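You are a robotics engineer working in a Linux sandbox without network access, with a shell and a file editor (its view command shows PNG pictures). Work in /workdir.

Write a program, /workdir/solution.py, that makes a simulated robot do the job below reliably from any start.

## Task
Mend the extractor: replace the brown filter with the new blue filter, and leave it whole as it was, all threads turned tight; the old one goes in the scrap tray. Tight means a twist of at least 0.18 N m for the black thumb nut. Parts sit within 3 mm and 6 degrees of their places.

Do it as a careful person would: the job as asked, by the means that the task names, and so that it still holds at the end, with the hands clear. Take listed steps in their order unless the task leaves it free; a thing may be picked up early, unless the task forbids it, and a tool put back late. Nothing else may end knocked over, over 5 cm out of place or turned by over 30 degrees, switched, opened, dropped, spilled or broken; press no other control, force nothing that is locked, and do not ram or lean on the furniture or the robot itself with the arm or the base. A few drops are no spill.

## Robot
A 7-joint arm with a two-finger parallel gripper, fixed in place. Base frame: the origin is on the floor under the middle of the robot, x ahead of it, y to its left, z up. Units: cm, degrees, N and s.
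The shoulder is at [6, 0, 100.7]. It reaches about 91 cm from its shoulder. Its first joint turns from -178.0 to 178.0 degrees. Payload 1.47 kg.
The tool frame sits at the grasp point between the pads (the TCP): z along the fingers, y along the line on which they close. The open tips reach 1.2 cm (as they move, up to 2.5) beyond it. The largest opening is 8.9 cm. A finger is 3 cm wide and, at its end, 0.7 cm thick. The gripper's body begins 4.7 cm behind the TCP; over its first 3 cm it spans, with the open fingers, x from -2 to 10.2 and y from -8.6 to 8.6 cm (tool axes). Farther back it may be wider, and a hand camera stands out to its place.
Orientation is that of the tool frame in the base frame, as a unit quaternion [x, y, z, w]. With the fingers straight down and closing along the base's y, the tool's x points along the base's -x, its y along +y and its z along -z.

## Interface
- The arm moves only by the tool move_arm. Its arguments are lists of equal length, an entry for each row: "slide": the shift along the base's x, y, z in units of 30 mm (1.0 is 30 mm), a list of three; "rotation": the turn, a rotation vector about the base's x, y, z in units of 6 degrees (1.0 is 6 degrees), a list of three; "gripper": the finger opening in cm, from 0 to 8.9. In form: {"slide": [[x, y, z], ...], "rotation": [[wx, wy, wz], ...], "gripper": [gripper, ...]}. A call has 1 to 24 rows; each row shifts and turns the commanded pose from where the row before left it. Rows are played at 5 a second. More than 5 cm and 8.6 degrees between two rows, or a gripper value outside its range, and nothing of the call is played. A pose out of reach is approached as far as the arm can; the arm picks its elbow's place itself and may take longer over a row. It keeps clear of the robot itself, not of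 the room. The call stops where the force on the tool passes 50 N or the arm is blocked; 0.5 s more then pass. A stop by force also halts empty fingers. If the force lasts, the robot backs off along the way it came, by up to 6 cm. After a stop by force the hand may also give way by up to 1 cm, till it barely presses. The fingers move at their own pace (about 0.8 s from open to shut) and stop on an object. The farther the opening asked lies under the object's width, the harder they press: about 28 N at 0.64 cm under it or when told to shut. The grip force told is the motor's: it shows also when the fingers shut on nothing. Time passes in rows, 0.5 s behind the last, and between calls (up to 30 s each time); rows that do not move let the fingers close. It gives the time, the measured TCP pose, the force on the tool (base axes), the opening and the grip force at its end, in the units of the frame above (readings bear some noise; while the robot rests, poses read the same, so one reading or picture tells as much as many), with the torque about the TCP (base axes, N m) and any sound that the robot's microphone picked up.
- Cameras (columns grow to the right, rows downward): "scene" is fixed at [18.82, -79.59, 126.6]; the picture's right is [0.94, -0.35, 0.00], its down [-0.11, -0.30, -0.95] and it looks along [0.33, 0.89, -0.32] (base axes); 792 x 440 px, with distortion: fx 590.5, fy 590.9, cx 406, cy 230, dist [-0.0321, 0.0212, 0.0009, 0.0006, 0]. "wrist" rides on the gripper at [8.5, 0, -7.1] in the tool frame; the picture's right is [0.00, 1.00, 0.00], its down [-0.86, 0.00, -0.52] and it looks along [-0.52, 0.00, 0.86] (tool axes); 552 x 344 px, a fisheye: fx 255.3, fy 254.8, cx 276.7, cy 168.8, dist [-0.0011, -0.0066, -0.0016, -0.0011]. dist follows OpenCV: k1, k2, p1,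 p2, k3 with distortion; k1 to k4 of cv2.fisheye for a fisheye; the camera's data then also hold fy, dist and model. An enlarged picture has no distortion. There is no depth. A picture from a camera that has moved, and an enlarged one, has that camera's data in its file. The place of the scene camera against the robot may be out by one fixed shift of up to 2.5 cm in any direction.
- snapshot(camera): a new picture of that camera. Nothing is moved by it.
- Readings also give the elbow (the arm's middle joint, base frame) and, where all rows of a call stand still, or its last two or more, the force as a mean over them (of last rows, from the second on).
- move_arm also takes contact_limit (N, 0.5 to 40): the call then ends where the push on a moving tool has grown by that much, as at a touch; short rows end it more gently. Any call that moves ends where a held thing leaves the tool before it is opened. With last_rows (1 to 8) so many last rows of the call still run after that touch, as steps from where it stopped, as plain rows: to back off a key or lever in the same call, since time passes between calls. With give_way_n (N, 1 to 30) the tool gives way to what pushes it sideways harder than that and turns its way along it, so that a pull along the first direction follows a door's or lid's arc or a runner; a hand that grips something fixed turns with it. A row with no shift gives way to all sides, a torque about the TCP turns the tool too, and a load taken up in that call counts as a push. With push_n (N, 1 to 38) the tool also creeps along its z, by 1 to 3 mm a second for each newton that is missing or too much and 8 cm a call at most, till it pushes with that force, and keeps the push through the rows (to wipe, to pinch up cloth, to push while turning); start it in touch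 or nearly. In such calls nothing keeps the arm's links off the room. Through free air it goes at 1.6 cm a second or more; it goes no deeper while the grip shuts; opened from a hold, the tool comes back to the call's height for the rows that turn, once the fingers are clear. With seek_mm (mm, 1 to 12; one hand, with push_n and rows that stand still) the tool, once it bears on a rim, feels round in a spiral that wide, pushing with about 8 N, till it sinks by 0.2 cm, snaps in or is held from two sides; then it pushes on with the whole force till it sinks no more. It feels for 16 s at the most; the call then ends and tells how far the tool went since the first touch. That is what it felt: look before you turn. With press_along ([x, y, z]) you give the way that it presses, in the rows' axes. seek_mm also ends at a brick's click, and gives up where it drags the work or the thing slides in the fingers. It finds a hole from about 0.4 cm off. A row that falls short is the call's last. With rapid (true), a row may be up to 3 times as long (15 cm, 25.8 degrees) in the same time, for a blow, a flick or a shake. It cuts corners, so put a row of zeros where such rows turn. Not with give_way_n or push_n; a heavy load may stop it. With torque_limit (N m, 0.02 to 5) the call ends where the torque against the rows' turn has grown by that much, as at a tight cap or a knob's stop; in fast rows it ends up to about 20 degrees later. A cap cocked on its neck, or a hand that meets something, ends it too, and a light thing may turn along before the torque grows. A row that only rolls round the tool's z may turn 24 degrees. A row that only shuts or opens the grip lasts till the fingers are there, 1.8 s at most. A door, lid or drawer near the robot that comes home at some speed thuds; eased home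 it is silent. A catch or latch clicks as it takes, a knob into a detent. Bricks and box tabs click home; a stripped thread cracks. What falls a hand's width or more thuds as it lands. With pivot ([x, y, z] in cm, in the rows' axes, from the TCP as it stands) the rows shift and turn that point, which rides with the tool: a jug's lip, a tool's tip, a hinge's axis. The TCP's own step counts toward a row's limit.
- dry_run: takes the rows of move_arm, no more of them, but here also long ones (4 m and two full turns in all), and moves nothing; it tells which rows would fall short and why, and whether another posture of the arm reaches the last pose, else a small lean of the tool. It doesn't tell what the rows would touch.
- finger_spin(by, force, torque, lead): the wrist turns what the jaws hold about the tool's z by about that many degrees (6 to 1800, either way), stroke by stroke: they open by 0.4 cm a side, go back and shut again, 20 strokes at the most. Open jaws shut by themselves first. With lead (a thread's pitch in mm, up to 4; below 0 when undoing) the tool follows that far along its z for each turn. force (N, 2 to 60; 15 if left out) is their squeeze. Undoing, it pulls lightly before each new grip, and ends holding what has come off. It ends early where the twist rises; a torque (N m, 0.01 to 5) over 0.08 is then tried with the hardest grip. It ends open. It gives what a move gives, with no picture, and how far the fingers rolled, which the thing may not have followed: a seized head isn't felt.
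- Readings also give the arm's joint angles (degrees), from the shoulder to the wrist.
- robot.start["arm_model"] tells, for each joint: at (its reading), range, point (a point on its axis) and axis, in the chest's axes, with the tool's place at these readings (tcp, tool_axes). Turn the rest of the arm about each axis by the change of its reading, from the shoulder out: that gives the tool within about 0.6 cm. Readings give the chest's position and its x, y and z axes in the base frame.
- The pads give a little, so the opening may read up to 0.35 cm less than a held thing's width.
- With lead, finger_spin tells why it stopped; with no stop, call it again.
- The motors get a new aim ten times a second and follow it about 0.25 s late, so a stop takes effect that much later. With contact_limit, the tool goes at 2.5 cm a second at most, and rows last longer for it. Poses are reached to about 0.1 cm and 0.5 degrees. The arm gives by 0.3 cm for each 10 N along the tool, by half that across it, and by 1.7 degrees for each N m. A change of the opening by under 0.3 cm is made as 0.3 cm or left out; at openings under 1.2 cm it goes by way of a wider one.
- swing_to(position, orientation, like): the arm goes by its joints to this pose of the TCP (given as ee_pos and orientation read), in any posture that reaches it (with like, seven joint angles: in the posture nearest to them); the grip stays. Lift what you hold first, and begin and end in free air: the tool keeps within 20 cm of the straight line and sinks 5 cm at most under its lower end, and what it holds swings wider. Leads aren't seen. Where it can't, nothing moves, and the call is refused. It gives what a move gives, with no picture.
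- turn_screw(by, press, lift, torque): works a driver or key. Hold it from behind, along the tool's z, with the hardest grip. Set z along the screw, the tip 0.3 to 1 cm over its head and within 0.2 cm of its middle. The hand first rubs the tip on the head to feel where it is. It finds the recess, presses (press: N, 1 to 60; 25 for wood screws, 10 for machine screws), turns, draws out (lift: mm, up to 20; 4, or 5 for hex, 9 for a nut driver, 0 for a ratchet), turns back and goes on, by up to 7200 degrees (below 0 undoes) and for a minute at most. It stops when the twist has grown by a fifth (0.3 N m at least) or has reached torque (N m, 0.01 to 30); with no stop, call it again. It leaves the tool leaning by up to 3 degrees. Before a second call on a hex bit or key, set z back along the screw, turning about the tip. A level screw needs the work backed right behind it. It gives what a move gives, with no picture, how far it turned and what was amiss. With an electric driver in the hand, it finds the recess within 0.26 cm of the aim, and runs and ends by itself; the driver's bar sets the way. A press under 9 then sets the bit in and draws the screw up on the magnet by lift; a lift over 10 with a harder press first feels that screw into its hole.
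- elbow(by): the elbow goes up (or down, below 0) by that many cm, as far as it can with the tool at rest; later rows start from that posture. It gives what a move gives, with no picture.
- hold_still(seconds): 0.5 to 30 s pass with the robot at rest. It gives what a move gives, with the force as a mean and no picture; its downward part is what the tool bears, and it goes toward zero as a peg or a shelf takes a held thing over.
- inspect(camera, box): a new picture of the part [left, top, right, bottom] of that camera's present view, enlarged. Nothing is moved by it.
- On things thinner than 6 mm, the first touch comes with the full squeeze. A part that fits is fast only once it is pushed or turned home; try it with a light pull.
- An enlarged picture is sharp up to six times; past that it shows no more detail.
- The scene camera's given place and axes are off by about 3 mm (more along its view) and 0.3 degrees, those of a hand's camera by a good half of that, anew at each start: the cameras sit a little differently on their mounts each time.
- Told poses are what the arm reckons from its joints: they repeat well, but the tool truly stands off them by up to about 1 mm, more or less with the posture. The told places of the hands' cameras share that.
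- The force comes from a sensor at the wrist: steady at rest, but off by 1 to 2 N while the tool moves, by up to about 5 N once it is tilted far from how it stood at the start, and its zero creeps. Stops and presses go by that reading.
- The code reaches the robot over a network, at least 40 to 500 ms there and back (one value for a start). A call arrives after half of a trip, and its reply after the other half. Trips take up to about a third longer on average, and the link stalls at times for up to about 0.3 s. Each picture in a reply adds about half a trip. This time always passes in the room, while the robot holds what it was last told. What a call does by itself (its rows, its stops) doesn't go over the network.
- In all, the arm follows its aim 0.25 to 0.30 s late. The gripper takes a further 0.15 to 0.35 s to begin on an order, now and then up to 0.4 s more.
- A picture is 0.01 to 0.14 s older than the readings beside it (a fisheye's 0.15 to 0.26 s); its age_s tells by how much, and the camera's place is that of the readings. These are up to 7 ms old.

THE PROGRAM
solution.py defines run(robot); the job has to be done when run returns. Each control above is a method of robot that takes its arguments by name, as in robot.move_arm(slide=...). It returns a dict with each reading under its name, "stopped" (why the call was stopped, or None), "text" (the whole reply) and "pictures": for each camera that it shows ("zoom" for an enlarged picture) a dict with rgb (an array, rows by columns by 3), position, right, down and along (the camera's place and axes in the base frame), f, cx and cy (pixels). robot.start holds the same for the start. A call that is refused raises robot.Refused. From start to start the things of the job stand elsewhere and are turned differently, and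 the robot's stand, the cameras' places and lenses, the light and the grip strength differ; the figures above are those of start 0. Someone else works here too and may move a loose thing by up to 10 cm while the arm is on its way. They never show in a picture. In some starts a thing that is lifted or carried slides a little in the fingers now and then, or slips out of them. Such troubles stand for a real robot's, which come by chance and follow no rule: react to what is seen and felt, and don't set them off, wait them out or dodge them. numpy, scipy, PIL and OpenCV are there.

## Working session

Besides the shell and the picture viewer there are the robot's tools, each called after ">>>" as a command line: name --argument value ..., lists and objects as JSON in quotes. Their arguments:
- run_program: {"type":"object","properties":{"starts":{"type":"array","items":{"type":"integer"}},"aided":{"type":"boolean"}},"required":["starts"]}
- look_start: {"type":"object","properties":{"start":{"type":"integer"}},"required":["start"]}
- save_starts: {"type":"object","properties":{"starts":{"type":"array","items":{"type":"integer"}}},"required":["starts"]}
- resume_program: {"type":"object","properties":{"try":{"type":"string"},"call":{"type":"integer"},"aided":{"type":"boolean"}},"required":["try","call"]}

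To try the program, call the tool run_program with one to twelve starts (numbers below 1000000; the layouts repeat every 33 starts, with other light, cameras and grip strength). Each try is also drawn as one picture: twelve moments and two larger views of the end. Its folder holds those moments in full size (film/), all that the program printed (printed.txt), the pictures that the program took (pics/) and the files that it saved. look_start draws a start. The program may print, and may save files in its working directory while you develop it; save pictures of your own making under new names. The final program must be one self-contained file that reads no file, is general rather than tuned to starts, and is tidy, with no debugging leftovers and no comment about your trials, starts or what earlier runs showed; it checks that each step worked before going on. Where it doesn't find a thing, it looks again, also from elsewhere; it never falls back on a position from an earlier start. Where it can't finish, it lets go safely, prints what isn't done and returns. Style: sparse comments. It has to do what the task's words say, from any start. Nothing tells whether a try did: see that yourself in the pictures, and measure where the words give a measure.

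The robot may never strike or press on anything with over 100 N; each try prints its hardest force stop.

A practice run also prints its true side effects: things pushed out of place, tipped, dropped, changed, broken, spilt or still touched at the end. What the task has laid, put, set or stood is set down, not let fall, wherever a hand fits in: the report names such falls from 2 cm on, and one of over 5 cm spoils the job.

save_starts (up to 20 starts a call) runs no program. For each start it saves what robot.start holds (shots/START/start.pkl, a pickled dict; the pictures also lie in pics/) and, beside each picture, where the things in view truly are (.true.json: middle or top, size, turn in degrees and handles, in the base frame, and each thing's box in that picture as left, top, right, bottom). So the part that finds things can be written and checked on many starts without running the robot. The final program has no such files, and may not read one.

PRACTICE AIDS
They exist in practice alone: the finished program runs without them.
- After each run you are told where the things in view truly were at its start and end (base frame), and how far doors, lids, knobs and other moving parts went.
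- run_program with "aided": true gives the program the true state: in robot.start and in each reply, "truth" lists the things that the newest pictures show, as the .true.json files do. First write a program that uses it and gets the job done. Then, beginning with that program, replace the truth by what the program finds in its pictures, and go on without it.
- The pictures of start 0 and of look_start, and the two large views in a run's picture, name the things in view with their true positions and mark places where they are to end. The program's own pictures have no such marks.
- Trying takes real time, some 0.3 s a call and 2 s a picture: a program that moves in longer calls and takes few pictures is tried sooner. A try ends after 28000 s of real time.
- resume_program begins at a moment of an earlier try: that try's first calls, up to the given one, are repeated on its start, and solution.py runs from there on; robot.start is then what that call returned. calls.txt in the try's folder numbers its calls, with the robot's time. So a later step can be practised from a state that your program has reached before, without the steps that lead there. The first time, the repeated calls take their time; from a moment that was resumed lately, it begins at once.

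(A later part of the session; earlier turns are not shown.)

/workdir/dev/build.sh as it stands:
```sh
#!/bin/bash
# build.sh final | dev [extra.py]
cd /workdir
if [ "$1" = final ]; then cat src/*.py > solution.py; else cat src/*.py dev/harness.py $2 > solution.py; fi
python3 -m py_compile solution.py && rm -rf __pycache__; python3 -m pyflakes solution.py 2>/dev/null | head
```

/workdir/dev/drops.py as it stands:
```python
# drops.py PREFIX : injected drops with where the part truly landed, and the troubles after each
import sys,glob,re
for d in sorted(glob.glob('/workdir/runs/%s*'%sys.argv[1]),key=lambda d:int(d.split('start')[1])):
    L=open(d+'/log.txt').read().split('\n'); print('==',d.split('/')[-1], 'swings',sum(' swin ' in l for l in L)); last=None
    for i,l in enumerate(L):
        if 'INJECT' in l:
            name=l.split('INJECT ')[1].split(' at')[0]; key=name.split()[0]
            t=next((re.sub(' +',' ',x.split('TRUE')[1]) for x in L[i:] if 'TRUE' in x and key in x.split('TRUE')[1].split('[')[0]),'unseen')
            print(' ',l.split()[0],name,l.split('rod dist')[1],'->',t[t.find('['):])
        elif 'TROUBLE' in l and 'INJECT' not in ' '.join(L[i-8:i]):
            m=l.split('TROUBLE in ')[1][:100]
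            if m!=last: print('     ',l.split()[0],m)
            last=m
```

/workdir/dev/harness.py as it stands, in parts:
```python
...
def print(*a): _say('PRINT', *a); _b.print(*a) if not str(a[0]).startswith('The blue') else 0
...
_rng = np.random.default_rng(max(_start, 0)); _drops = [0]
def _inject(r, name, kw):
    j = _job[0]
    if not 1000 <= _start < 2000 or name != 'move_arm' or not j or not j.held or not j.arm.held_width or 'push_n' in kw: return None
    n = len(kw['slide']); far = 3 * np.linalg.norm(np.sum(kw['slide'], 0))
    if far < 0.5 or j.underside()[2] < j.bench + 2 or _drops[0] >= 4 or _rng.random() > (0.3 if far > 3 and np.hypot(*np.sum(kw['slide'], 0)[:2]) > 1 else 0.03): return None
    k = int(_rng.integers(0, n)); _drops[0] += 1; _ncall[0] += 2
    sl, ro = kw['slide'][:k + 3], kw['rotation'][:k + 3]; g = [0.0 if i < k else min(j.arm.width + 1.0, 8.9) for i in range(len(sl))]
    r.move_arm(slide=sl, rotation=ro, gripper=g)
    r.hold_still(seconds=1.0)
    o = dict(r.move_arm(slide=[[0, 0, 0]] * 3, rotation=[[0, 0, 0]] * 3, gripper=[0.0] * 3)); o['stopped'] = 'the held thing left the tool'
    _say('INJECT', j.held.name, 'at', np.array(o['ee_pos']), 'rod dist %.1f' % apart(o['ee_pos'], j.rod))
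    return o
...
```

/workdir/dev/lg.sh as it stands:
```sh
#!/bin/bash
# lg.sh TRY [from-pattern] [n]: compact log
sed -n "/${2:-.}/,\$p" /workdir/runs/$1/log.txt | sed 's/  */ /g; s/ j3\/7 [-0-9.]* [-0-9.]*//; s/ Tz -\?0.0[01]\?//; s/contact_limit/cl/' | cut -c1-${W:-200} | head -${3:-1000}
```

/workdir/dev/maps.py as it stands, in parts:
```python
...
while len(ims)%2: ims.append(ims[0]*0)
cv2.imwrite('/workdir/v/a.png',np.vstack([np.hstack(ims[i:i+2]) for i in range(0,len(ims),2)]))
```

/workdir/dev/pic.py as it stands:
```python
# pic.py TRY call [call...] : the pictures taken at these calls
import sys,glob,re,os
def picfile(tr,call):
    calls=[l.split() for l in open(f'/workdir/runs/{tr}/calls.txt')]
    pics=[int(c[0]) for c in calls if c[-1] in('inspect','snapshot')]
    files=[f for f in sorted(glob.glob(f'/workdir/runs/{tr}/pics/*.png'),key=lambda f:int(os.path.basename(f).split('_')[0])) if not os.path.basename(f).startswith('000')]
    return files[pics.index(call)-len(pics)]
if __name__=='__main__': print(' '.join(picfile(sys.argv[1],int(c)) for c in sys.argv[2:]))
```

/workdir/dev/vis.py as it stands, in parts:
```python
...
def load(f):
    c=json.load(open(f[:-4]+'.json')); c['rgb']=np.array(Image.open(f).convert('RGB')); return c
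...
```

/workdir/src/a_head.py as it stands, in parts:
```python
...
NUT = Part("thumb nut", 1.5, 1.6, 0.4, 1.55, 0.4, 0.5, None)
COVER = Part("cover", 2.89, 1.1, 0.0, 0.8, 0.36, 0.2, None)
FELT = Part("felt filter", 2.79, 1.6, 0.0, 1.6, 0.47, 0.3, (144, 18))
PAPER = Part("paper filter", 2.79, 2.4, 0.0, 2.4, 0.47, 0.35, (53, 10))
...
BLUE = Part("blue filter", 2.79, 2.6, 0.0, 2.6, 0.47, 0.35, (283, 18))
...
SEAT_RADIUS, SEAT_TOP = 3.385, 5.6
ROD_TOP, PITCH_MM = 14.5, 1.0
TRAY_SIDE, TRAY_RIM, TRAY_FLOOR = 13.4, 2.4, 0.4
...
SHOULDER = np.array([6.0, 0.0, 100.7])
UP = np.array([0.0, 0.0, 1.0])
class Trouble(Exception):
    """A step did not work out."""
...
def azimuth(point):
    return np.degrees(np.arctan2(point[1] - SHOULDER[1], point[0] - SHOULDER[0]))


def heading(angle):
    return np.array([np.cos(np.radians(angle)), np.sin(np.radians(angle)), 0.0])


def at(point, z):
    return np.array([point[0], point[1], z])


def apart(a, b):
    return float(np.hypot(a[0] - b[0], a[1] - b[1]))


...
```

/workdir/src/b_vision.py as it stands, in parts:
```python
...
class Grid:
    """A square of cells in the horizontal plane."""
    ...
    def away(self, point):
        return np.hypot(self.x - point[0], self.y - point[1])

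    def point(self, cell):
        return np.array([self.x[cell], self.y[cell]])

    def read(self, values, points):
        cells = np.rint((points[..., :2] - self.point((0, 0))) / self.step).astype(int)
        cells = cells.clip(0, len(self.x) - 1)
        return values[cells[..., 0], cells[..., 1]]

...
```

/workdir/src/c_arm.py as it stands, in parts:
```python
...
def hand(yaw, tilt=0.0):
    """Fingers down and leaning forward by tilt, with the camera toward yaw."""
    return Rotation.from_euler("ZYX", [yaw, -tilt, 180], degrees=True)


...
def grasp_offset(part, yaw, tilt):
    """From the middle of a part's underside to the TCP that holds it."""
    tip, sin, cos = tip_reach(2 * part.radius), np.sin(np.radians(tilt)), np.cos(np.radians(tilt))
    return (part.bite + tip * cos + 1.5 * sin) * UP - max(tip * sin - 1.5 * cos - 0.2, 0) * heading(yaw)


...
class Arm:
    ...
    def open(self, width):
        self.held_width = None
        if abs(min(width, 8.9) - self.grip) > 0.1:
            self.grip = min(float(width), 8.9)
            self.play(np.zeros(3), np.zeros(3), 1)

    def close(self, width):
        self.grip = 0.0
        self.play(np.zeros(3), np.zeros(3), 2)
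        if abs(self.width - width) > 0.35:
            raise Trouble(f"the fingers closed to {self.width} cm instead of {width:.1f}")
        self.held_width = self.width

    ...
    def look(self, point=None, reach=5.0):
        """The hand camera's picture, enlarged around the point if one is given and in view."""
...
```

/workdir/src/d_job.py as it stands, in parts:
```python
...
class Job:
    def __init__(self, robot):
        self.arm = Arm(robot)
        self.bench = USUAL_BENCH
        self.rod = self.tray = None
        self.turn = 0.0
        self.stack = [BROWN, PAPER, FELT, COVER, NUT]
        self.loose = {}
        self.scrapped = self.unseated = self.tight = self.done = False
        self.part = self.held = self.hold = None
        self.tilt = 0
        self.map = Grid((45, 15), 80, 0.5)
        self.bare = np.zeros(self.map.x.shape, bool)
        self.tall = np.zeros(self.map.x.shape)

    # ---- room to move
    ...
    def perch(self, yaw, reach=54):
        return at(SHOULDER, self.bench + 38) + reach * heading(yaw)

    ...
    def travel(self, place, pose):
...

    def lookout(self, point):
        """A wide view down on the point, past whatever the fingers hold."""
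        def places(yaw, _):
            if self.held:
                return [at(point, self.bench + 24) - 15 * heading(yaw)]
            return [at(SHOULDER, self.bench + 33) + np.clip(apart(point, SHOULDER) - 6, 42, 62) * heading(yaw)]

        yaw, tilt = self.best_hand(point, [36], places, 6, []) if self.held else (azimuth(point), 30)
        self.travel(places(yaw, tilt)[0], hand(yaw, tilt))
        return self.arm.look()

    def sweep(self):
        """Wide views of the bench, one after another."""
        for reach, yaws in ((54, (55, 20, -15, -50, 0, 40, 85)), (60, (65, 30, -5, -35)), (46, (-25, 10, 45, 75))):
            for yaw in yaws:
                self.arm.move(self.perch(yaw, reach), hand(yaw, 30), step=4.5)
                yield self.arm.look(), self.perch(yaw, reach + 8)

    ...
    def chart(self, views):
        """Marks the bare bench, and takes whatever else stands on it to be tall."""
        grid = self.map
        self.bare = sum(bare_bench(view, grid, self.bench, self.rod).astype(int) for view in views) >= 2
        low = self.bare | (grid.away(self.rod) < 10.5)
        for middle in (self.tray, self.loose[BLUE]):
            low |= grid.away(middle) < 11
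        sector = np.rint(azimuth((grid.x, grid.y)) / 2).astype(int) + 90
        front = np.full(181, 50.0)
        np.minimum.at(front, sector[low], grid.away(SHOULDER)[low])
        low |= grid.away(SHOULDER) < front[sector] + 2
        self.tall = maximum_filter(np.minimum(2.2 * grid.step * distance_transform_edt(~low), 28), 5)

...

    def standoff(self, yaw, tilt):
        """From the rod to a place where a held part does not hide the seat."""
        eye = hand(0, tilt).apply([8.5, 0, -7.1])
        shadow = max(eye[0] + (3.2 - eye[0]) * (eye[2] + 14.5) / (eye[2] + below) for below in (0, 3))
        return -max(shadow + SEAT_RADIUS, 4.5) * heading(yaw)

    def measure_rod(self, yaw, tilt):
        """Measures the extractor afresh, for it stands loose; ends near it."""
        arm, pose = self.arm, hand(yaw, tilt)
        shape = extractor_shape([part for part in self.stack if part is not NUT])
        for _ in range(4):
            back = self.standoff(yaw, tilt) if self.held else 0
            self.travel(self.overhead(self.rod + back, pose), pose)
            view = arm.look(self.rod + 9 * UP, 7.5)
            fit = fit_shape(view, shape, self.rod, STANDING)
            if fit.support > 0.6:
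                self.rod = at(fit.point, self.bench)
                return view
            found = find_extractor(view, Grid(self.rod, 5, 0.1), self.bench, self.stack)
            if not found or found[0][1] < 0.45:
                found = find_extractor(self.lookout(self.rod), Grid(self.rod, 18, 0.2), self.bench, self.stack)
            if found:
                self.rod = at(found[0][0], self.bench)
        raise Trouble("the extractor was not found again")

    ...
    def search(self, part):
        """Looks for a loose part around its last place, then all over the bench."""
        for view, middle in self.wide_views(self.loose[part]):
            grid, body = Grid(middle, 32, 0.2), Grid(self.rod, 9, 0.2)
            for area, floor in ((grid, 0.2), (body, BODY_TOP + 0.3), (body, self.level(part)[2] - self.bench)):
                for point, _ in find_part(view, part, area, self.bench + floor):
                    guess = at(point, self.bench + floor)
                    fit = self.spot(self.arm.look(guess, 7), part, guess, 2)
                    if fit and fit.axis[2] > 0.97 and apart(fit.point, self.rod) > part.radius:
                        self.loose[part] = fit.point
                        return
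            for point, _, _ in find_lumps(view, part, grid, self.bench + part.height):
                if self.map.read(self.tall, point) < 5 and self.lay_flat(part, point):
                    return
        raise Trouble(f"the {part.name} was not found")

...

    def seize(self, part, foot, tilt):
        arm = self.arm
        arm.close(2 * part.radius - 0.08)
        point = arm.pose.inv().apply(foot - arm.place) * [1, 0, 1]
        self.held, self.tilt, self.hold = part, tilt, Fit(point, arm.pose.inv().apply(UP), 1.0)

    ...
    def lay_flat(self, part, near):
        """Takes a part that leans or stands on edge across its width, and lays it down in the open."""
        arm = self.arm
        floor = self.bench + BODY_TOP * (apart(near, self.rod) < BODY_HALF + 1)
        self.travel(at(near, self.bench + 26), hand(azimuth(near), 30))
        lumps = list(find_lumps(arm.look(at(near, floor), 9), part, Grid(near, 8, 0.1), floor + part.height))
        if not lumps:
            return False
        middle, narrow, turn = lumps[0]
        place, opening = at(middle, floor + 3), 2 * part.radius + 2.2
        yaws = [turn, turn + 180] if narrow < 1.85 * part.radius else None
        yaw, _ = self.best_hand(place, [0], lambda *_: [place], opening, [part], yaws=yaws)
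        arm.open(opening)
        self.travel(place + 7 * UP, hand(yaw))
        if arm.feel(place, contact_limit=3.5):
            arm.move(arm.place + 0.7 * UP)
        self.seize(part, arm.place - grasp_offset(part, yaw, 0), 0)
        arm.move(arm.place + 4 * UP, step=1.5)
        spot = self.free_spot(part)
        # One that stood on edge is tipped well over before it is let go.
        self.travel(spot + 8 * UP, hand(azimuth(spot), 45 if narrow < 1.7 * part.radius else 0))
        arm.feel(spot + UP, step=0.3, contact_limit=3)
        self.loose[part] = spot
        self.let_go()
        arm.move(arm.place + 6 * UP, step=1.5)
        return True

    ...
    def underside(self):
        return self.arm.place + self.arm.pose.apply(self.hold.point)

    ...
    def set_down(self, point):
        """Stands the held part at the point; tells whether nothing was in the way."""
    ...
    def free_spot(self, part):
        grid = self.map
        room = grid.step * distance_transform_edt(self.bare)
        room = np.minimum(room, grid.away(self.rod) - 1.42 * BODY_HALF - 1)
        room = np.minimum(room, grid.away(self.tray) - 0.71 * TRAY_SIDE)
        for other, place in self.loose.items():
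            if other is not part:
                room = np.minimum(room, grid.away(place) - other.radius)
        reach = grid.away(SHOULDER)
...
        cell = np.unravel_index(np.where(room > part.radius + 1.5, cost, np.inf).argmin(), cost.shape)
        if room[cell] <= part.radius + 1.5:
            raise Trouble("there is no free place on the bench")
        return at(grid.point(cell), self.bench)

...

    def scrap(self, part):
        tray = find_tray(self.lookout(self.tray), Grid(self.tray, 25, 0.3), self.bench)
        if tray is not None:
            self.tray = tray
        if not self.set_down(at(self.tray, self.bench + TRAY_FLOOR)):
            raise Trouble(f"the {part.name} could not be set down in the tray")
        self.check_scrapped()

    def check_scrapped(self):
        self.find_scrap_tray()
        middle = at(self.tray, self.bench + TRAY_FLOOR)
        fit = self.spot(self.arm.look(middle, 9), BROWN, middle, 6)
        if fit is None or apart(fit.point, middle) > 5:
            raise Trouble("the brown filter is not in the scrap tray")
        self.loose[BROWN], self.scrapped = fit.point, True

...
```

```bash
cd /workdir && python3 - <<'E'
def rep(a,b,n=1):
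    global s
    assert s.count(a)==n,(a,s.count(a))
    s=s.replace(a,b)
def between(a,b,new):
    global s
    i=s.index(a); j=s.index(b,i) if b else len(s)
    s=s[:i]+new+s[j:]
p='src/d_job.py'; s=open(p).read()
between('    def lookout(','    def sweep(','''    def lookout(self, point):
        """A wide view down on the point."""
        yaw = azimuth(point)
        self.travel(self.perch(yaw, np.clip(apart(point, SHOULDER) - 6, 42, 62)) - 5 * UP, hand(yaw, 30))
        return self.arm.look()

''')
between('    def scrap(','    def check_scrapped(','''    def scrap(self, part):
        if not self.set_down(at(self.tray, self.bench + TRAY_FLOOR)):
            raise Trouble(f"the {part.name} could not be set down in the tray")
        self.check_scrapped()

''')
between('    def standoff(','    def measure_rod(','''    def standoff(self, yaw, tilt):
        """From the rod to a place where the camera sees the seat past a held part."""
        return -heading(yaw) * np.interp(tilt, [15, 36, 60], [0, 7.3, 13.5])

''')
rep('''        for _ in range(4):
            back = self.standoff(yaw, tilt) if self.held else 0
''','''        back = self.standoff(yaw, tilt) * bool(self.held)
        if self.held and not back.any():
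            shape.solids.append((self.held.radius + 0.2, ROD_TOP + 2, ROD_TOP + 5))
        for _ in range(4):
''')
rep('''        low |= grid.away(SHOULDER) < front[sector] + 2
''','''        beyond = grid.away(SHOULDER) < front[sector] + 2
        self.inland = grid.step * distance_transform_edt(~beyond)
        low |= beyond
''')
rep('''        self.tall = np.zeros(self.map.x.shape)
''','''        self.tall = self.inland = np.zeros(self.map.x.shape)
''')
rep('''        reach = grid.away(SHOULDER)
''','''        reach, way = grid.away(SHOULDER), grid.away(self.rod) + 0.1
        # What slips on the way tends to roll on, so the way should not lead toward the bench's edge.
        edgeward = np.maximum(grid.read(self.inland, self.rod) - self.inland, 0) / way
''')
rep('''        cost = (0.15 * grid.away(self.rod) + np.maximum(9 - room, 0) ** 2 / 2
                + np.maximum(abs(reach - 50) - 12, 0) + 0.5 * maximum_filter(self.tall, 49))
''','''        cost = (0.15 * way + 6 * edgeward ** 2 + np.maximum(8 - room, 0) ** 2 / 2
                + np.maximum(abs(reach - 51) - 14, 0) ** 2 + 0.5 * maximum_filter(self.tall, 49))
''')
rep('''                if self.map.read(self.tall, point) < 5 and self.lay_flat(part, point):
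                    return
''','''                plausible = self.map.read(self.tall, point) < 3 if part.hue else self.map.read(self.bare, point)
                if plausible and part is not COVER and self.lay_flat(part, point):
                    return
''')
rep('''        self.seize(part, arm.place - grasp_offset(part, yaw, 0), 0)
''','''        self.seize(part, arm.place - grasp_offset(part, yaw, 0), 0, give=part.radius + 0.5)
''')
rep('''    def seize(self, part, foot, tilt):
        arm = self.arm
        arm.close(2 * part.radius - 0.08)
''','''    def seize(self, part, foot, tilt, give=0.35):
        arm = self.arm
        arm.close(2 * part.radius - 0.08, give)
''')
open(p,'w').write(s)
p='src/c_arm.py'; s=open(p).read()
rep('def close(self, width):','def close(self, width, give):')
rep('abs(self.width - width) > 0.35','abs(self.width - width) > give')
open(p,'w').write(s)
E
cat > /tmp/t.py <<'E'
import pickle,glob,re,cv2
exec(''.join(open(f).read() for f in sorted(glob.glob('/workdir/src/*.py'))))
def sd(tilt):
    eye = hand(0, tilt).apply([8.5, 0, -7.1])
    return max(eye[0] + (3.2 - eye[0]) * (eye[2] + 14.5) / (eye[2] + below) for below in (0, 3))+SEAT_RADIUS
print([(t,round(sd(t),1)) for t in (0,5,10,15,20,30,36,40,45,50,55,60)])
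ims=[]
for tr in ['017_start27','017_start22','017_start18','017_start17','018_start1011','016_start9']:
    d=pickle.load(open(sorted(glob.glob(f'/workdir/runs/{tr}/state*.pkl'))[0],'rb'))
    j=Job.__new__(Job); j.map=grid=Grid((45,15),80,.5); j.bare=d['bare']; j.tall=d['tall'].astype(float); j.rod=d['rod']; j.tray=d['tray']; j.bench=74; j.loose={BLUE:list(d['loose'].values())[0]}
    low = j.bare | (grid.away(j.rod) < 10.5)
    for middle in (j.tray, j.loose[BLUE]): low |= grid.away(middle) < 11
    sector = np.rint(azimuth((grid.x, grid.y)) / 2).astype(int) + 90
    front = np.full(181, 50.0); np.minimum.at(front, sector[low], grid.away(SHOULDER)[low])
    j.inland=grid.step*distance_transform_edt(~(grid.away(SHOULDER) < front[sector] + 2))
    im=cv2.resize(np.dstack([j.bare*120,j.bare*120+(j.inland%10<.6)*60,j.tall*9]).astype(np.uint8)[::-1,::-1],None,fx=2,fy=2)
    px=lambda p:(int((95-p[1])*4),int((125-p[0])*4))
    for k,P in enumerate((NUT,COVER,FELT,PAPER)):
        p=j.loose[P]=j.free_spot(P); cv2.circle(im,px(p),int(4*P.radius),(0,255,0),1); cv2.putText(im,str(k),(px(p)[0]-4,px(p)[1]+4),0,.4,(255,255,255))
    cv2.circle(im,px(j.rod),5,(255,255,255),1); ims.append(im[130:420,40:560])
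cv2.imwrite('/workdir/v/a.png',np.vstack([np.hstack(ims[i:i+2]) for i in range(0,len(ims),2)]))
E
python3 /tmp/t.py
```

```text
[(0, np.float64(0.6)), (5, np.float64(1.6)), (10, np.float64(2.6)), (15, np.float64(3.6)), (20, np.float64(4.4)), (30, np.float64(6.1)), (36, np.float64(7.3)), (40, np.float64(8.3)), (45, np.float64(9.5)), (50, np.float64(10.7)), (55, np.float64(12.0)), (60, np.float64(13.4))]
```

View /workdir/v/a.png

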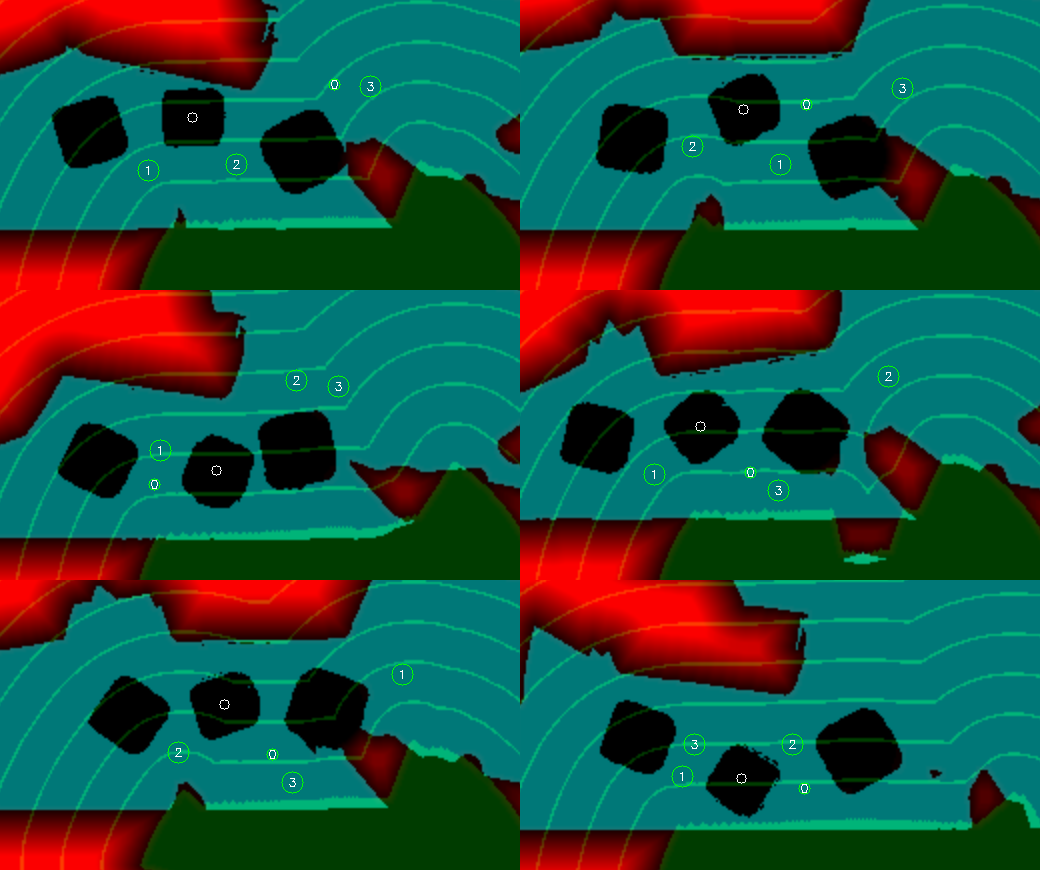

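```bash
cd /workdir && python3 - <<'E'
def rep(a,b,n=1):
    global s
    assert s.count(a)==n,(a,s.count(a))
    s=s.replace(a,b)
p='src/d_job.py'; s=open(p).read()
rep('''        beyond = grid.away(SHOULDER) < front[sector] + 2
        self.inland = grid.step * distance_transform_edt(~beyond)
        low |= beyond
''','''        low |= grid.away(SHOULDER) < front[sector] + 2
''')
rep('self.tall = self.inland = ','self.tall = ')
rep("np.maximum(grid.read(self.inland, self.rod) - self.inland, 0) / way","np.maximum(self.rod[0] - grid.x, 0) / way")
rep("so the way should not lead toward the bench's edge","so the way had better not lead to the front edge")
rep("0.15 * way + 6 * edgeward ** 2","0.25 * way + 5 * edgeward ** 2")
open(p,'w').write(s)
p='dev/harness.py'; s=open(p).read()
rep("""    if far < 0.5 or j.underside()[2] < j.bench + 2 or _drops[0] >= 4 or _rng.random() > (0.3 if far > 3 and np.hypot(*np.sum(kw['slide'], 0)[:2]) > 1 else 0.03): return None
    k = int(_rng.integers(0, n));""","""    if far < 0.5 or j.underside()[2] < j.bench + 2 or _drops[0] >= 3 or _rng.random() > (0.3 if far > 3 and np.hypot(*np.sum(kw['slide'], 0)[:2]) > 1 else 0.02): return None
    k = int(_rng.integers(0, max(n - 3, 1)));""")
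open(p,'w').write(s)
E
sed -i 's/^    j.inland=.*//; s/j.bare\*120+(j.inland%10<.6)\*60/j.bare*120/' /tmp/t.py; python3 /tmp/t.py >/dev/null; dev/build.sh dev
```

```text
(no output)
```

View /workdir/v/a.png

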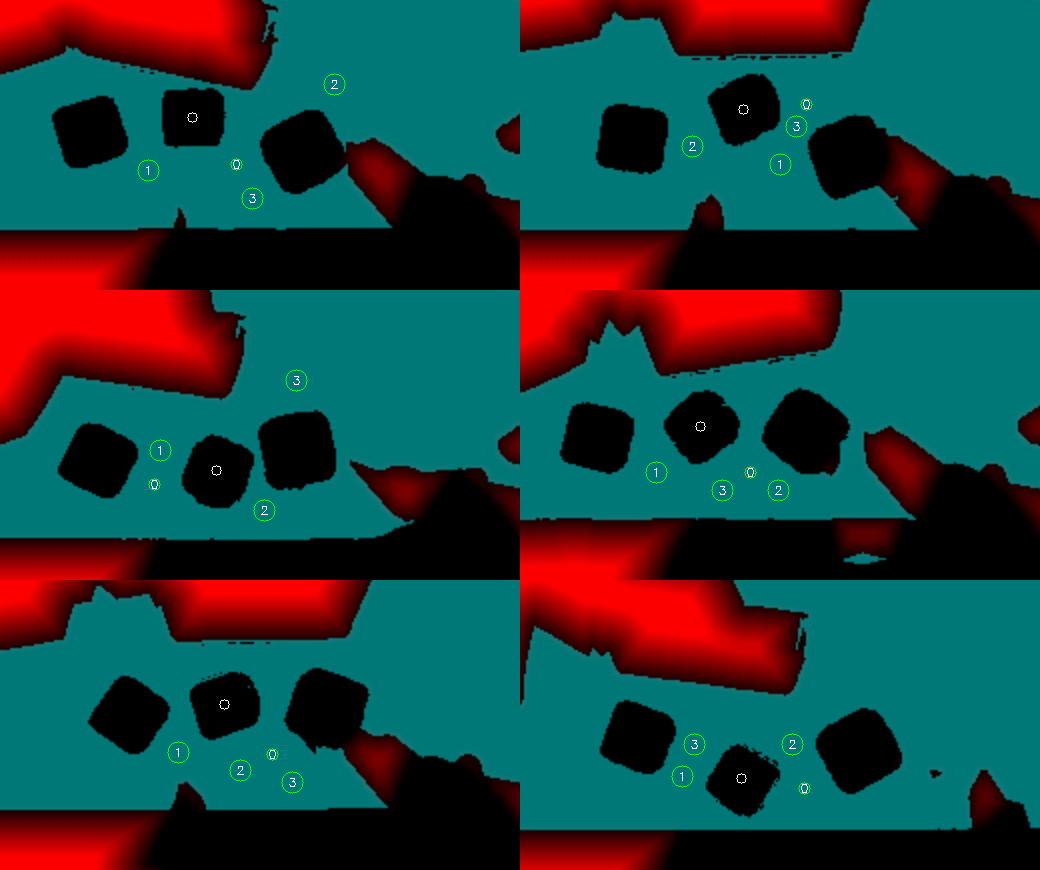

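```bash
cd /workdir && sed -i 's/np.maximum(8 - room, 0) \*\* 2 \/ 2/np.maximum(9 - room, 0) ** 2 \/ 2/' src/d_job.py && dev/build.sh dev
```

```text
(no output)
```

>>> run_program --starts '[1012,1013,1014,1015,1016,1017,1018,1019]' --aided true

```text
start 1012: the program ran to its end; ended at 857 s after 306 calls; force stops 0; side effects: none; picture: runs/019_start1012/film.png
truly, at the start (base frame, cm): white fume extractor middle [65.0, 29.2, 81.3], turned -66.0 degrees; blue filter middle [57.8, 56.8, 75.7], turned -99.0 degrees; pleated paper filter middle [65.0, 29.2, 83.4], turned -66.0 degrees; green felt filter middle [65.0, 29.2, 85.4], turned -66.0 degrees; grey filter cover middle [65.0, 29.2, 86.7], turned -66.0 degrees; black thumb nut middle [65.0, 29.2, 88.1], turned -66.0 degrees; brown filter middle [65.0, 29.2, 80.9], turned -66.0 degrees; scrap tray top [53.5, 3.4, 74.4], turned -70.0 degrees; scrap tray middle [53.5, 3.4, 75.2], turned -70.0 degrees
truly, at the end (base frame, cm): white fume extractor middle [65.0, 29.2, 81.3], turned -66.0 degrees; blue filter middle [65.0, 29.3, 80.9], turned -120.0 degrees; pleated paper filter middle [65.0, 29.3, 83.4], turned -73.0 degrees; green felt filter middle [65.0, 29.3, 85.4], turned -65.0 degrees; grey filter cover middle [64.9, 29.3, 86.7], turned 33.0 degrees; black thumb nut middle [65.0, 29.2, 88.1], turned -66.0 degrees; brown filter middle [53.7, 3.6, 75.7], turned -88.0 degrees; scrap tray top [53.5, 3.4, 74.4], turned -70.0 degrees; scrap tray middle [53.5, 3.4, 75.2], turned -70.0 degrees
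1012 calls 306 sim 857.4 done True troubles 5 ['598:the part slipped out of the fingers']

start 1013: the program ran to its end; ended at 1094 s after 722 calls; force stops 0; side effects: none; picture: runs/019_start1013/film.png
truly, at the start (base frame, cm): white fume extractor middle [57.7, 35.6, 81.3], turned -157.0 degrees; blue filter middle [63.5, 56.5, 75.7], turned -96.0 degrees; pleated paper filter middle [57.7, 35.6, 83.4], turned -157.0 degrees; green felt filter middle [57.7, 35.6, 85.4], turned -157.0 degrees; grey filter cover middle [57.7, 35.6, 86.7], turned -157.0 degrees; black thumb nut middle [57.7, 35.6, 88.1], turned -157.0 degrees; brown filter middle [57.7, 35.6, 80.9], turned -157.0 degrees; scrap tray top [58.0, 9.6, 74.4], turned -97.0 degrees; scrap tray middle [58.0, 9.6, 75.2], turned -97.0 degrees
truly, at the end (base frame, cm): white fume extractor middle [57.7, 35.6, 81.3], turned -157.0 degrees; blue filter middle [52.9, 49.9, 76.7], turned -166.0 degrees; pleated paper filter middle [46.8, 50.9, 75.2], turned -133.0 degrees; green felt filter middle [71.0, -5.0, 74.8], turned 164.0 degrees; grey filter cover middle [47.0, 23.5, 74.5], turned -162.0 degrees; black thumb nut middle [67.1, 23.0, 74.8], turned -175.0 degrees; brown filter middle [58.1, 9.6, 75.7], turned 178.0 degrees; scrap tray top [58.0, 9.6, 74.4], turned -97.0 degrees
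Stopped, because the blue filter was not found. Not done: put the blue filter in its place on the rod; put the paper filter in its place on the rod; put the felt filter in its place on the rod; put the cover in its place on the rod; put the thumb nut in its place on the rod; tighten the nut.
1013 calls 722 sim 1094.0 done False troubles 11 ['1091:the blue filter was not found']

start 1014: the program ran to its end; ended at 891 s after 291 calls; force stops 0; side effects: ex clogged was dropped, not set down; picture: runs/019_start1014/film.png
truly, at the start (base frame, cm): white fume extractor middle [59.6, 29.6, 81.3], turned -120.0 degrees; blue filter middle [53.9, 60.3, 75.7], turned -82.0 degrees; pleated paper filter middle [59.6, 29.6, 83.4], turned -120.0 degrees; green felt filter middle [59.6, 29.6, 85.4], turned -120.0 degrees; grey filter cover middle [59.6, 29.6, 86.7], turned -120.0 degrees; black thumb nut middle [59.6, 29.6, 88.1], turned -120.0 degrees; brown filter middle [59.6, 29.6, 80.9], turned -120.0 degrees; scrap tray top [59.5, 10.3, 74.4], turned -105.0 degrees
truly, at the end (base frame, cm): white fume extractor middle [59.6, 29.6, 81.3], turned -120.0 degrees; blue filter middle [59.6, 29.6, 80.9], turned -102.0 degrees; pleated paper filter middle [59.6, 29.6, 83.4], turned -119.0 degrees; green felt filter middle [59.6, 29.6, 85.4], turned -119.0 degrees; grey filter cover middle [59.6, 29.6, 86.7], turned -118.0 degrees; black thumb nut middle [59.6, 29.6, 88.1], turned -156.0 degrees; brown filter middle [59.5, 10.4, 75.7], turned -40.0 degrees; scrap tray top [59.5, 10.3, 74.4], turned -105.0 degrees; scrap tray middle [59.5, 10.3, 75.2], turned -105.0 degrees
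1014 calls 291 sim 891.3 done True troubles 3 ['498:the part slipped out of the fingers']

start 1015: the program ran to its end; ended at 957 s after 345 calls; force stops 0; side effects: none; picture: runs/019_start1015/film.png
truly, at the start (base frame, cm): white fume extractor middle [52.6, 23.2, 81.3], turned -132.0 degrees; blue filter middle [60.0, 53.7, 75.7], turned -99.0 degrees; pleated paper filter middle [52.6, 23.2, 83.4], turned -132.0 degrees; green felt filter middle [52.6, 23.2, 85.4], turned -132.0 degrees; grey filter cover middle [52.6, 23.2, 86.7], turned -132.0 degrees; black thumb nut middle [52.6, 23.2, 88.1], turned -132.0 degrees; brown filter middle [52.6, 23.2, 80.9], turned -132.0 degrees; scrap tray top [62.8, 1.6, 74.4], turned -80.0 degrees
truly, at the end (base frame, cm): white fume extractor middle [52.6, 23.2, 81.3], turned -132.0 degrees; blue filter middle [52.6, 23.2, 80.9], turned -127.0 degrees; pleated paper filter middle [52.6, 23.2, 83.4], turned -133.0 degrees; green felt filter middle [52.6, 23.2, 85.4], turned -104.0 degrees; grey filter cover middle [52.6, 23.1, 86.7], turned 2.0 degrees; black thumb nut middle [52.6, 23.2, 88.1], turned -177.0 degrees; brown filter middle [63.0, 1.7, 75.7], turned -146.0 degrees; scrap tray top [62.8, 1.6, 74.4], turned -80.0 degrees; scrap tray middle [62.8, 1.6, 75.2], turned -80.0 degrees
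1015 calls 345 sim 956.8 done True troubles 3 ['630:the part slipped out of the fingers']

start 1016: the program ran to its end; ended at 815 s after 268 calls; force stops 0; side effects: none; picture: runs/019_start1016/film.png
truly, at the start (base frame, cm): white fume extractor middle [41.2, 25.3, 81.3], turned -83.0 degrees; blue filter middle [49.3, 57.6, 75.7], turned -59.0 degrees; pleated paper filter middle [41.2, 25.3, 83.4], turned -83.0 degrees; green felt filter middle [41.2, 25.3, 85.4], turned -83.0 degrees; grey filter cover middle [41.2, 25.3, 86.7], turned -83.0 degrees; black thumb nut middle [41.2, 25.3, 88.1], turned -83.0 degrees; brown filter middle [41.2, 25.3, 80.9], turned -83.0 degrees; scrap tray top [50.4, 7.2, 74.4], turned -87.0 degrees; scrap tray middle [50.4, 7.2, 75.2], turned -87.0 degrees; extractor leaflet middle [77.5, 24.5, 87.3], turned -86.0 degrees
truly, at the end (base frame, cm): white fume extractor middle [41.1, 25.3, 81.3], turned -82.0 degrees; blue filter middle [41.1, 25.4, 80.9], turned -95.0 degrees; pleated paper filter middle [41.1, 25.4, 83.4], turned 170.0 degrees; green felt filter middle [41.2, 25.4, 85.4], turned -83.0 degrees; grey filter cover middle [41.1, 25.3, 86.7], turned -83.0 degrees; black thumb nut middle [41.1, 25.3, 88.1], turned -117.0 degrees; brown filter middle [50.4, 7.2, 75.7], turned -79.0 degrees; scrap tray top [50.4, 7.2, 74.4], turned -87.0 degrees; extractor leaflet middle [77.5, 24.5, 87.3], turned -86.0 degrees; scrap tray middle [50.4, 7.2, 75.2], turned -87.0 degrees
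1016 calls 268 sim 814.9 done True troubles 3 ['424:the part slipped out of the fingers']

start 1017: the program ran to its end; ended at 1227 s after 713 calls; force stops 0; side effects: ex clogged was dropped, not set down; picture: runs/019_start1017/film.png
truly, at the start (base frame, cm): white fume extractor middle [63.0, 36.9, 81.3], turned -89.0 degrees; blue filter middle [59.7, 62.5, 75.7], turned -74.0 degrees; pleated paper filter middle [63.0, 36.9, 83.4], turned -89.0 degrees; green felt filter middle [63.0, 36.9, 85.4], turned -89.0 degrees; grey filter cover middle [63.0, 36.9, 86.7], turned -89.0 degrees; black thumb nut middle [63.0, 36.9, 88.1], turned -89.0 degrees; brown filter middle [63.0, 36.9, 80.9], turned -89.0 degrees; scrap tray top [54.8, 9.6, 74.4], turned -62.0 degrees; scrap tray middle [54.8, 9.6, 75.2], turned -62.0 degrees
truly, at the end (base frame, cm): white fume extractor middle [63.0, 36.9, 81.3], turned -89.0 degrees; blue filter middle [59.7, 62.5, 75.7], turned -74.0 degrees; pleated paper filter middle [47.6, 40.1, 75.2], turned -78.0 degrees; green felt filter middle [71.6, -0.5, 74.8], turned -124.0 degrees; grey filter cover middle [48.6, 26.6, 74.5], turned -90.0 degrees; black thumb nut middle [49.1, 48.2, 74.8], turned -78.0 degrees; scrap tray top [54.8, 9.6, 74.4], turned -62.0 degrees
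Stopped, because the fingers did not get round the brown filter. Not done: put the brown filter in the scrap tray; put the blue filter in its place on the rod; put the paper filter in its place on the rod; put the felt filter in its place on the rod; put the cover in its place on the rod; put the thumb nut in its place on the rod; tighten the nut.
1017 calls 713 sim 1226.9 done False troubles 11 ['1223:the fingers did not get round the brown filter']

start 1018: the program ran to its end; ended at 846 s after 280 calls; force stops 0; side effects: none; picture: runs/019_start1018/film.png
truly, at the start (base frame, cm): white fume extractor middle [49.4, 28.5, 81.3], turned -144.0 degrees; blue filter middle [54.0, 62.2, 75.7], turned -94.0 degrees; pleated paper filter middle [49.4, 28.5, 83.4], turned -144.0 degrees; green felt filter middle [49.4, 28.5, 85.4], turned -144.0 degrees; grey filter cover middle [49.4, 28.5, 86.7], turned -144.0 degrees; black thumb nut middle [49.4, 28.5, 88.1], turned -144.0 degrees; brown filter middle [49.4, 28.5, 80.9], turned -144.0 degrees; scrap tray top [53.8, 4.3, 74.4], turned -101.0 degrees; scrap tray middle [53.8, 4.3, 75.2], turned -101.0 degrees
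truly, at the end (base frame, cm): white fume extractor middle [49.4, 28.5, 81.3], turned -145.0 degrees; blue filter middle [49.3, 28.5, 80.9], turned -124.0 degrees; pleated paper filter middle [49.4, 28.5, 83.4], turned -144.0 degrees; green felt filter middle [49.3, 28.5, 85.4], turned -141.0 degrees; grey filter cover middle [49.4, 28.5, 86.7], turned -145.0 degrees; black thumb nut middle [49.4, 28.5, 88.1], turned 138.0 degrees; brown filter middle [53.8, 4.5, 75.7], turned -163.0 degrees; scrap tray top [53.8, 4.3, 74.4], turned -101.0 degrees; scrap tray middle [53.8, 4.3, 75.2], turned -101.0 degrees; extractor leaflet middle [83.1, 22.9, 87.3], turned -73.0 degrees
1018 calls 280 sim 846.3 done True troubles 3 ['611:the part slipped out of the fingers']

start 1019: the program ran to its end; ended at 1210 s after 1169 calls; force stops 0; side effects: ex lid on the floor; picture: runs/019_start1019/film.png
truly, at the start (base frame, cm): white fume extractor middle [70.6, 26.2, 81.3], turned -126.0 degrees; blue filter middle [63.6, 62.6, 75.7], turned -96.0 degrees; pleated paper filter middle [70.6, 26.2, 83.4], turned -126.0 degrees; green felt filter middle [70.6, 26.2, 85.4], turned -126.0 degrees; grey filter cover middle [70.6, 26.2, 86.7], turned -126.0 degrees; black thumb nut middle [70.6, 26.2, 88.1], turned -126.0 degrees; brown filter middle [70.6, 26.2, 80.9], turned -126.0 degrees; scrap tray top [63.2, 7.8, 74.4], turned -92.0 degrees; scrap tray middle [63.2, 7.8, 75.2], turned -92.0 degrees
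truly, at the end (base frame, cm): white fume extractor middle [70.6, 26.2, 81.3], turned -126.0 degrees; blue filter middle [63.6, 62.6, 75.7], turned -96.0 degrees; pleated paper filter middle [70.6, 26.2, 83.4], turned -126.0 degrees; green felt filter middle [70.6, 26.2, 85.4], turned -125.0 degrees; grey filter cover middle [-115.8, 72.1, 2.9], turned 165.0 degrees; black thumb nut middle [58.1, 39.1, 74.8], turned -112.0 degrees; brown filter middle [70.6, 26.2, 80.9], turned -126.0 degrees; scrap tray top [63.2, 7.8, 74.4], turned -92.0 degrees
Stopped, because the cover was not found. Not done: put the brown filter in the scrap tray; put the blue filter in its place on the rod; put the paper filter in its place on the rod; put the felt filter in its place on the rod; put the cover in its place on the rod; put the thumb nut in its place on the rod; tighten the nut.
1019 calls 1169 sim 1210.0 done False troubles 11 ['1202:the cover was not found']
```

```bash
cd /workdir && python3 dev/drops.py 019 | cut -c1-130 | grep -v '^==.*xx'; grep -c seek_mm runs/019*/log.txt | tr '\n' ' '
```

```text
== 019_start1012 swings 1
  236.3 thumb nut  10.9 -> [68.4 14.4 74.8] yaw -49.0 tilt 0
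  324.9 paper filter  38.1 -> [69.4 -5.7 75.2] yaw -99.0 tilt 0
  513.2 cover  5.4 -> [58.8 37. 74.6] yaw 113.0 tilt 180
      565.7 thread the cover stuck on the rod
      598.6 measure_rod the part slipped out of the fingers
== 019_start1013 swings 1
  409.7 blue filter  4.2 -> [52.9 49.9 76.7] yaw -166.0 tilt 90
      484.2 search the blue filter was not found
== 019_start1014 swings 1
  394.0 brown filter  16.4 -> [56.6 9.6 75.7] yaw 76.0 tilt 180
  424.9 brown filter  19.2 -> [58.8 9. 75.7] yaw -41.0 tilt 0
  492.0 blue filter  17.5 -> [53.2 49. 75.3] yaw -85.0 tilt 0
== 019_start1015 swings 1
      527.7 measure_rod the part slipped out of the fingers
  586.9 cover  7.9 -> [48.5 13.5 74.5] yaw -141.0 tilt 0
  621.4 cover  0.1 -> [51.5 2.6 74.5] yaw -2.0 tilt 0
== 019_start1016 swings 2
  276.5 cover  16.3 -> [42.9 41.7 74.5] yaw -71.0 tilt 0
  340.7 paper filter  32.4 -> [54. -7.6 75.2] yaw 125.0 tilt 180
  418.1 blue filter  9.9 -> [39. 36.7 75.3] yaw -104.0 tilt 0
== 019_start1017 swings 1
  388.1 brown filter  8.5 -> [ 45.4 -48.4 76.8] yaw 53.0 tilt 90
      480.0 pick_up the fingers did not get round the brown filter
== 019_start1018 swings 1
  308.9 felt filter  16.7 -> [37.6 16. 74.8] yaw -147.0 tilt 0
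  570.5 thumb nut  9.0 -> [35.9 48.3 74.8] yaw -86.0 tilt 180
  606.3 thumb nut  19.0 -> [37.3 46.9 74.8] yaw -101.0 tilt 0
== 019_start1019 swings 1
  278.0 cover  7.7 -> [-64.9 58.2 2.9] yaw 164.0 tilt 90
      377.0 search the cover was not found
runs/019_start1012/log.txt:2 runs/019_start1013/log.txt:0 runs/019_start1014/log.txt:1 runs/019_start1015/log.txt:2 runs/019_start1016/log.txt:1 runs/019_start1017/log.txt:0 runs/019_start1018/log.txt:1 runs/019_start1019/log.txt:0 
```

```bash
cd /workdir && grep -n '^ *598.6 .*TROUBLE' -B7 runs/019_start1012/log.txt | cut -c1-170 | sed 's/  */ /g'; grep 'TRUE grey' runs/019_start1012/log.txt | tail -3; grep -n '^ *527.7 .*TROUBLE' -B7 -A8 runs/019_start1015/log.txt | cut -c1-170 | sed 's/  */ /g'; echo; W=150 dev/lg.sh 019_start1017 'INJECT' 400 | grep -v 'find_part\|#.*move\|snapshot\|best_hand' | head -40; python3 dev/pic.py 019_start1013 $(sed -n '/INJECT/,$p' runs/019_start1013/log.txt | grep -o '#[0-9]* snap' | head -2 | tr -d '#a-z')
```

```text
757- 596.4 hold [-0.04 -0.01 2.42] [ 0.01 0. -1. ] world [50.56 20.48 78.33]
758- 596.4 > thread cover
759- 596.4 > over_rod cover
760- 596.4 < best_hand [26.33 0] 
761- 596.4 > measure_rod 26.33 0
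762- 598.6 #251 move [50.51 20.56 94.16] y25 t-0.1 F [-0.3, 0.1, -0.2] Tz 0.0 w 4.59 j3/7 4.8 0.5 STOP row 8: the held thing left the tool
763- 598.6 TRUE grey filter cover [49.1 24.3 74.6] yaw 36.0 tilt 178
764: 598.6 ! TROUBLE in measure_rod the part slipped out of the fingers
 732.6             TRUE grey filter cover [65.  29.3 86.8] yaw 33.0 tilt 180
 798.3             TRUE grey filter cover [64.9 29.3 86.8] yaw 33.0 tilt 180
 835.9             TRUE grey filter cover [64.9 29.3 86.7] yaw 33.0 tilt 180
549- 525.0 hold [0.04 0.04 2.49] [ 0. 0. -1.] world [45.71 43.98 77.96]
550- 525.0 > thread felt filter
551- 525.0 > over_rod felt filter
552- 525.0 < best_hand [26.46 0] 
553- 525.0 > measure_rod 26.46 0
554- 527.7 #186 move [45.7 43.95 94.02] y38 t-0.2 F [0.2, -0.2, 0.0] Tz 0.0 w 4.01 j3/7 12.8 13.4 STOP row 8: the held thing left the tool
555- 527.7 TRUE green felt filter [45.6 44. 75.2] yaw -92.0 tilt 0
556: 527.7 ! TROUBLE in measure_rod the part slipped out of the fingers
557- 527.7 > recover
558- 530.0 #187 move [45.71 43.95 94.03] y38 t-0.2 F [0.1, -0.1, 0.1] Tz -0.01 w 7.25 j3/7 12.7 13.4 
559- 530.0 TRUE green felt filter [45.6 44. 74.8] yaw -92.0 tilt 0
560- 530.0 > search felt filter
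561- 530.0 > lookout [45.7 43.95 74.03]
562- 532.0 #188 move [ 41.63 39.48 107.03] y48 t30.3 F [0.3, -0.2, 0.1] Tz 0.01 w 7.25 j3/7 13.3 -2.8 
563- 532.0 #189 snapshot {}
564- 532.0 < find_part [[[45.7 44.15] 0.97]] 

 388.1 INJECT brown filter at [60.65 28.68 93.97] rod dist 8.5
 393.3 TRUE brown filter [ 45.4 -48.4 76.8] yaw 53.0 tilt 90
 393.3 ! TROUBLE in set_down the part slipped out of the fingers
 393.3 > recover
 395.2 TRUE brown filter [ 40.7 -54.6 76.8] yaw -127.0 tilt 90
 395.2 > measure_rod 32.84 20
 396.8 #112 inspect {'box': [190, 98, 368, 275]}
 396.8 < fit_shape Fit([63.02 36.85 73.98] lean 0.0 sup 1.00) 
 396.8 rod [63.02 36.85 73.98] mount 
 396.8 < fit_shape Fit([63.03 36.87 79.5 ] lean 0.2 sup 0.22) 
 396.8 < fit_shape Fit([63.04 36.85 79.95] lean 0.3 sup 0.13) 
 396.8 < fit_shape Fit([63.04 36.83 80.42] lean 0.4 sup 0.14) 
 396.8 < fit_shape Fit([63.03 36.81 80.78] lean 0.6 sup 0.14) 
 396.8 < fit_shape Fit([63.01 36.84 81.23] lean 0.1 sup 0.16) 
 396.8 < fit_shape Fit([63.04 36.86 81.53] lean 0.4 sup 0.10) 
 396.8 < fit_shape Fit([63.03 36.83 81.99] lean 0.3 sup 0.14) 
 396.8 < fit_shape Fit([63.04 36.86 82.35] lean 0.4 sup 0.11) 
 396.8 < fit_shape Fit([63.02 36.86 82.77] lean 0.2 sup 0.09) 
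 396.8 < fit_shape Fit([63.03 36.83 83.2 ] lean 0.2 sup 0.19) 
 396.8 < fit_shape Fit([63.04 36.82 83.54] lean 0.5 sup 0.10) 
 396.8 < fit_shape Fit([63.03 36.82 84.03] lean 0.4 sup 0.09) 
 396.8 < fit_shape Fit([63.04 36.83 84.34] lean 0.3 sup 0.16) 
 396.8 < fit_shape Fit([62.98 36.87 84.78] lean 0.9 sup 0.15) 
 396.8 < fit_shape Fit([63.02 36.85 85.23] lean 0.2 sup 0.16) 
 396.8 < fit_shape Fit([63.04 36.86 85.54] lean 0.4 sup 0.19) 
 396.8 < fit_shape Fit([63.03 36.85 85.95] lean 0.2 sup 0.08) 
 396.8 < fit_shape Fit([63. 36.85 86.51] lean 0.2 sup 0.04) 
 396.8 < fit_shape Fit([63.01 36.85 86.75] lean 0.3 sup 0.08) 
 396.8 < fit_shape Fit([63.01 36.86 87.16] lean 0.2 sup 0.07) 
 396.8 < fit_shape Fit([63.01 36.83 87.61] lean 0.3 sup 0.03) 
 396.8 < fit_shape Fit([63.02 36.85 88.01] lean 0.1 sup 0.04) 
 396.8 < fit_shape Fit([62.98 36.85 88.58] lean 0.5 sup 0.08) 
 396.8 < fit_shape Fit([63.02 36.86 88.74] lean 0.2 sup 0.11) 
 396.8 > search brown filter
 396.8 > lookout [60.65 28.68 73.98]
 400.0 #115 inspect {'box': [151, 150, 223, 222]}
 400.0 < fit_shape Fit([47.53 40.06 73.99] lean 2.8 sup 0.76) 
 400.0 < face_likeness 0.64 
 400.0 < spot Fit([47.53 40.06 73.99] lean 2.8 sup 0.76) 
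 400.0 > shift brown filter scrap
/workdir/runs/019_start1013/pics/157_wrist.png /workdir/runs/019_start1013/pics/163_wrist.png
```

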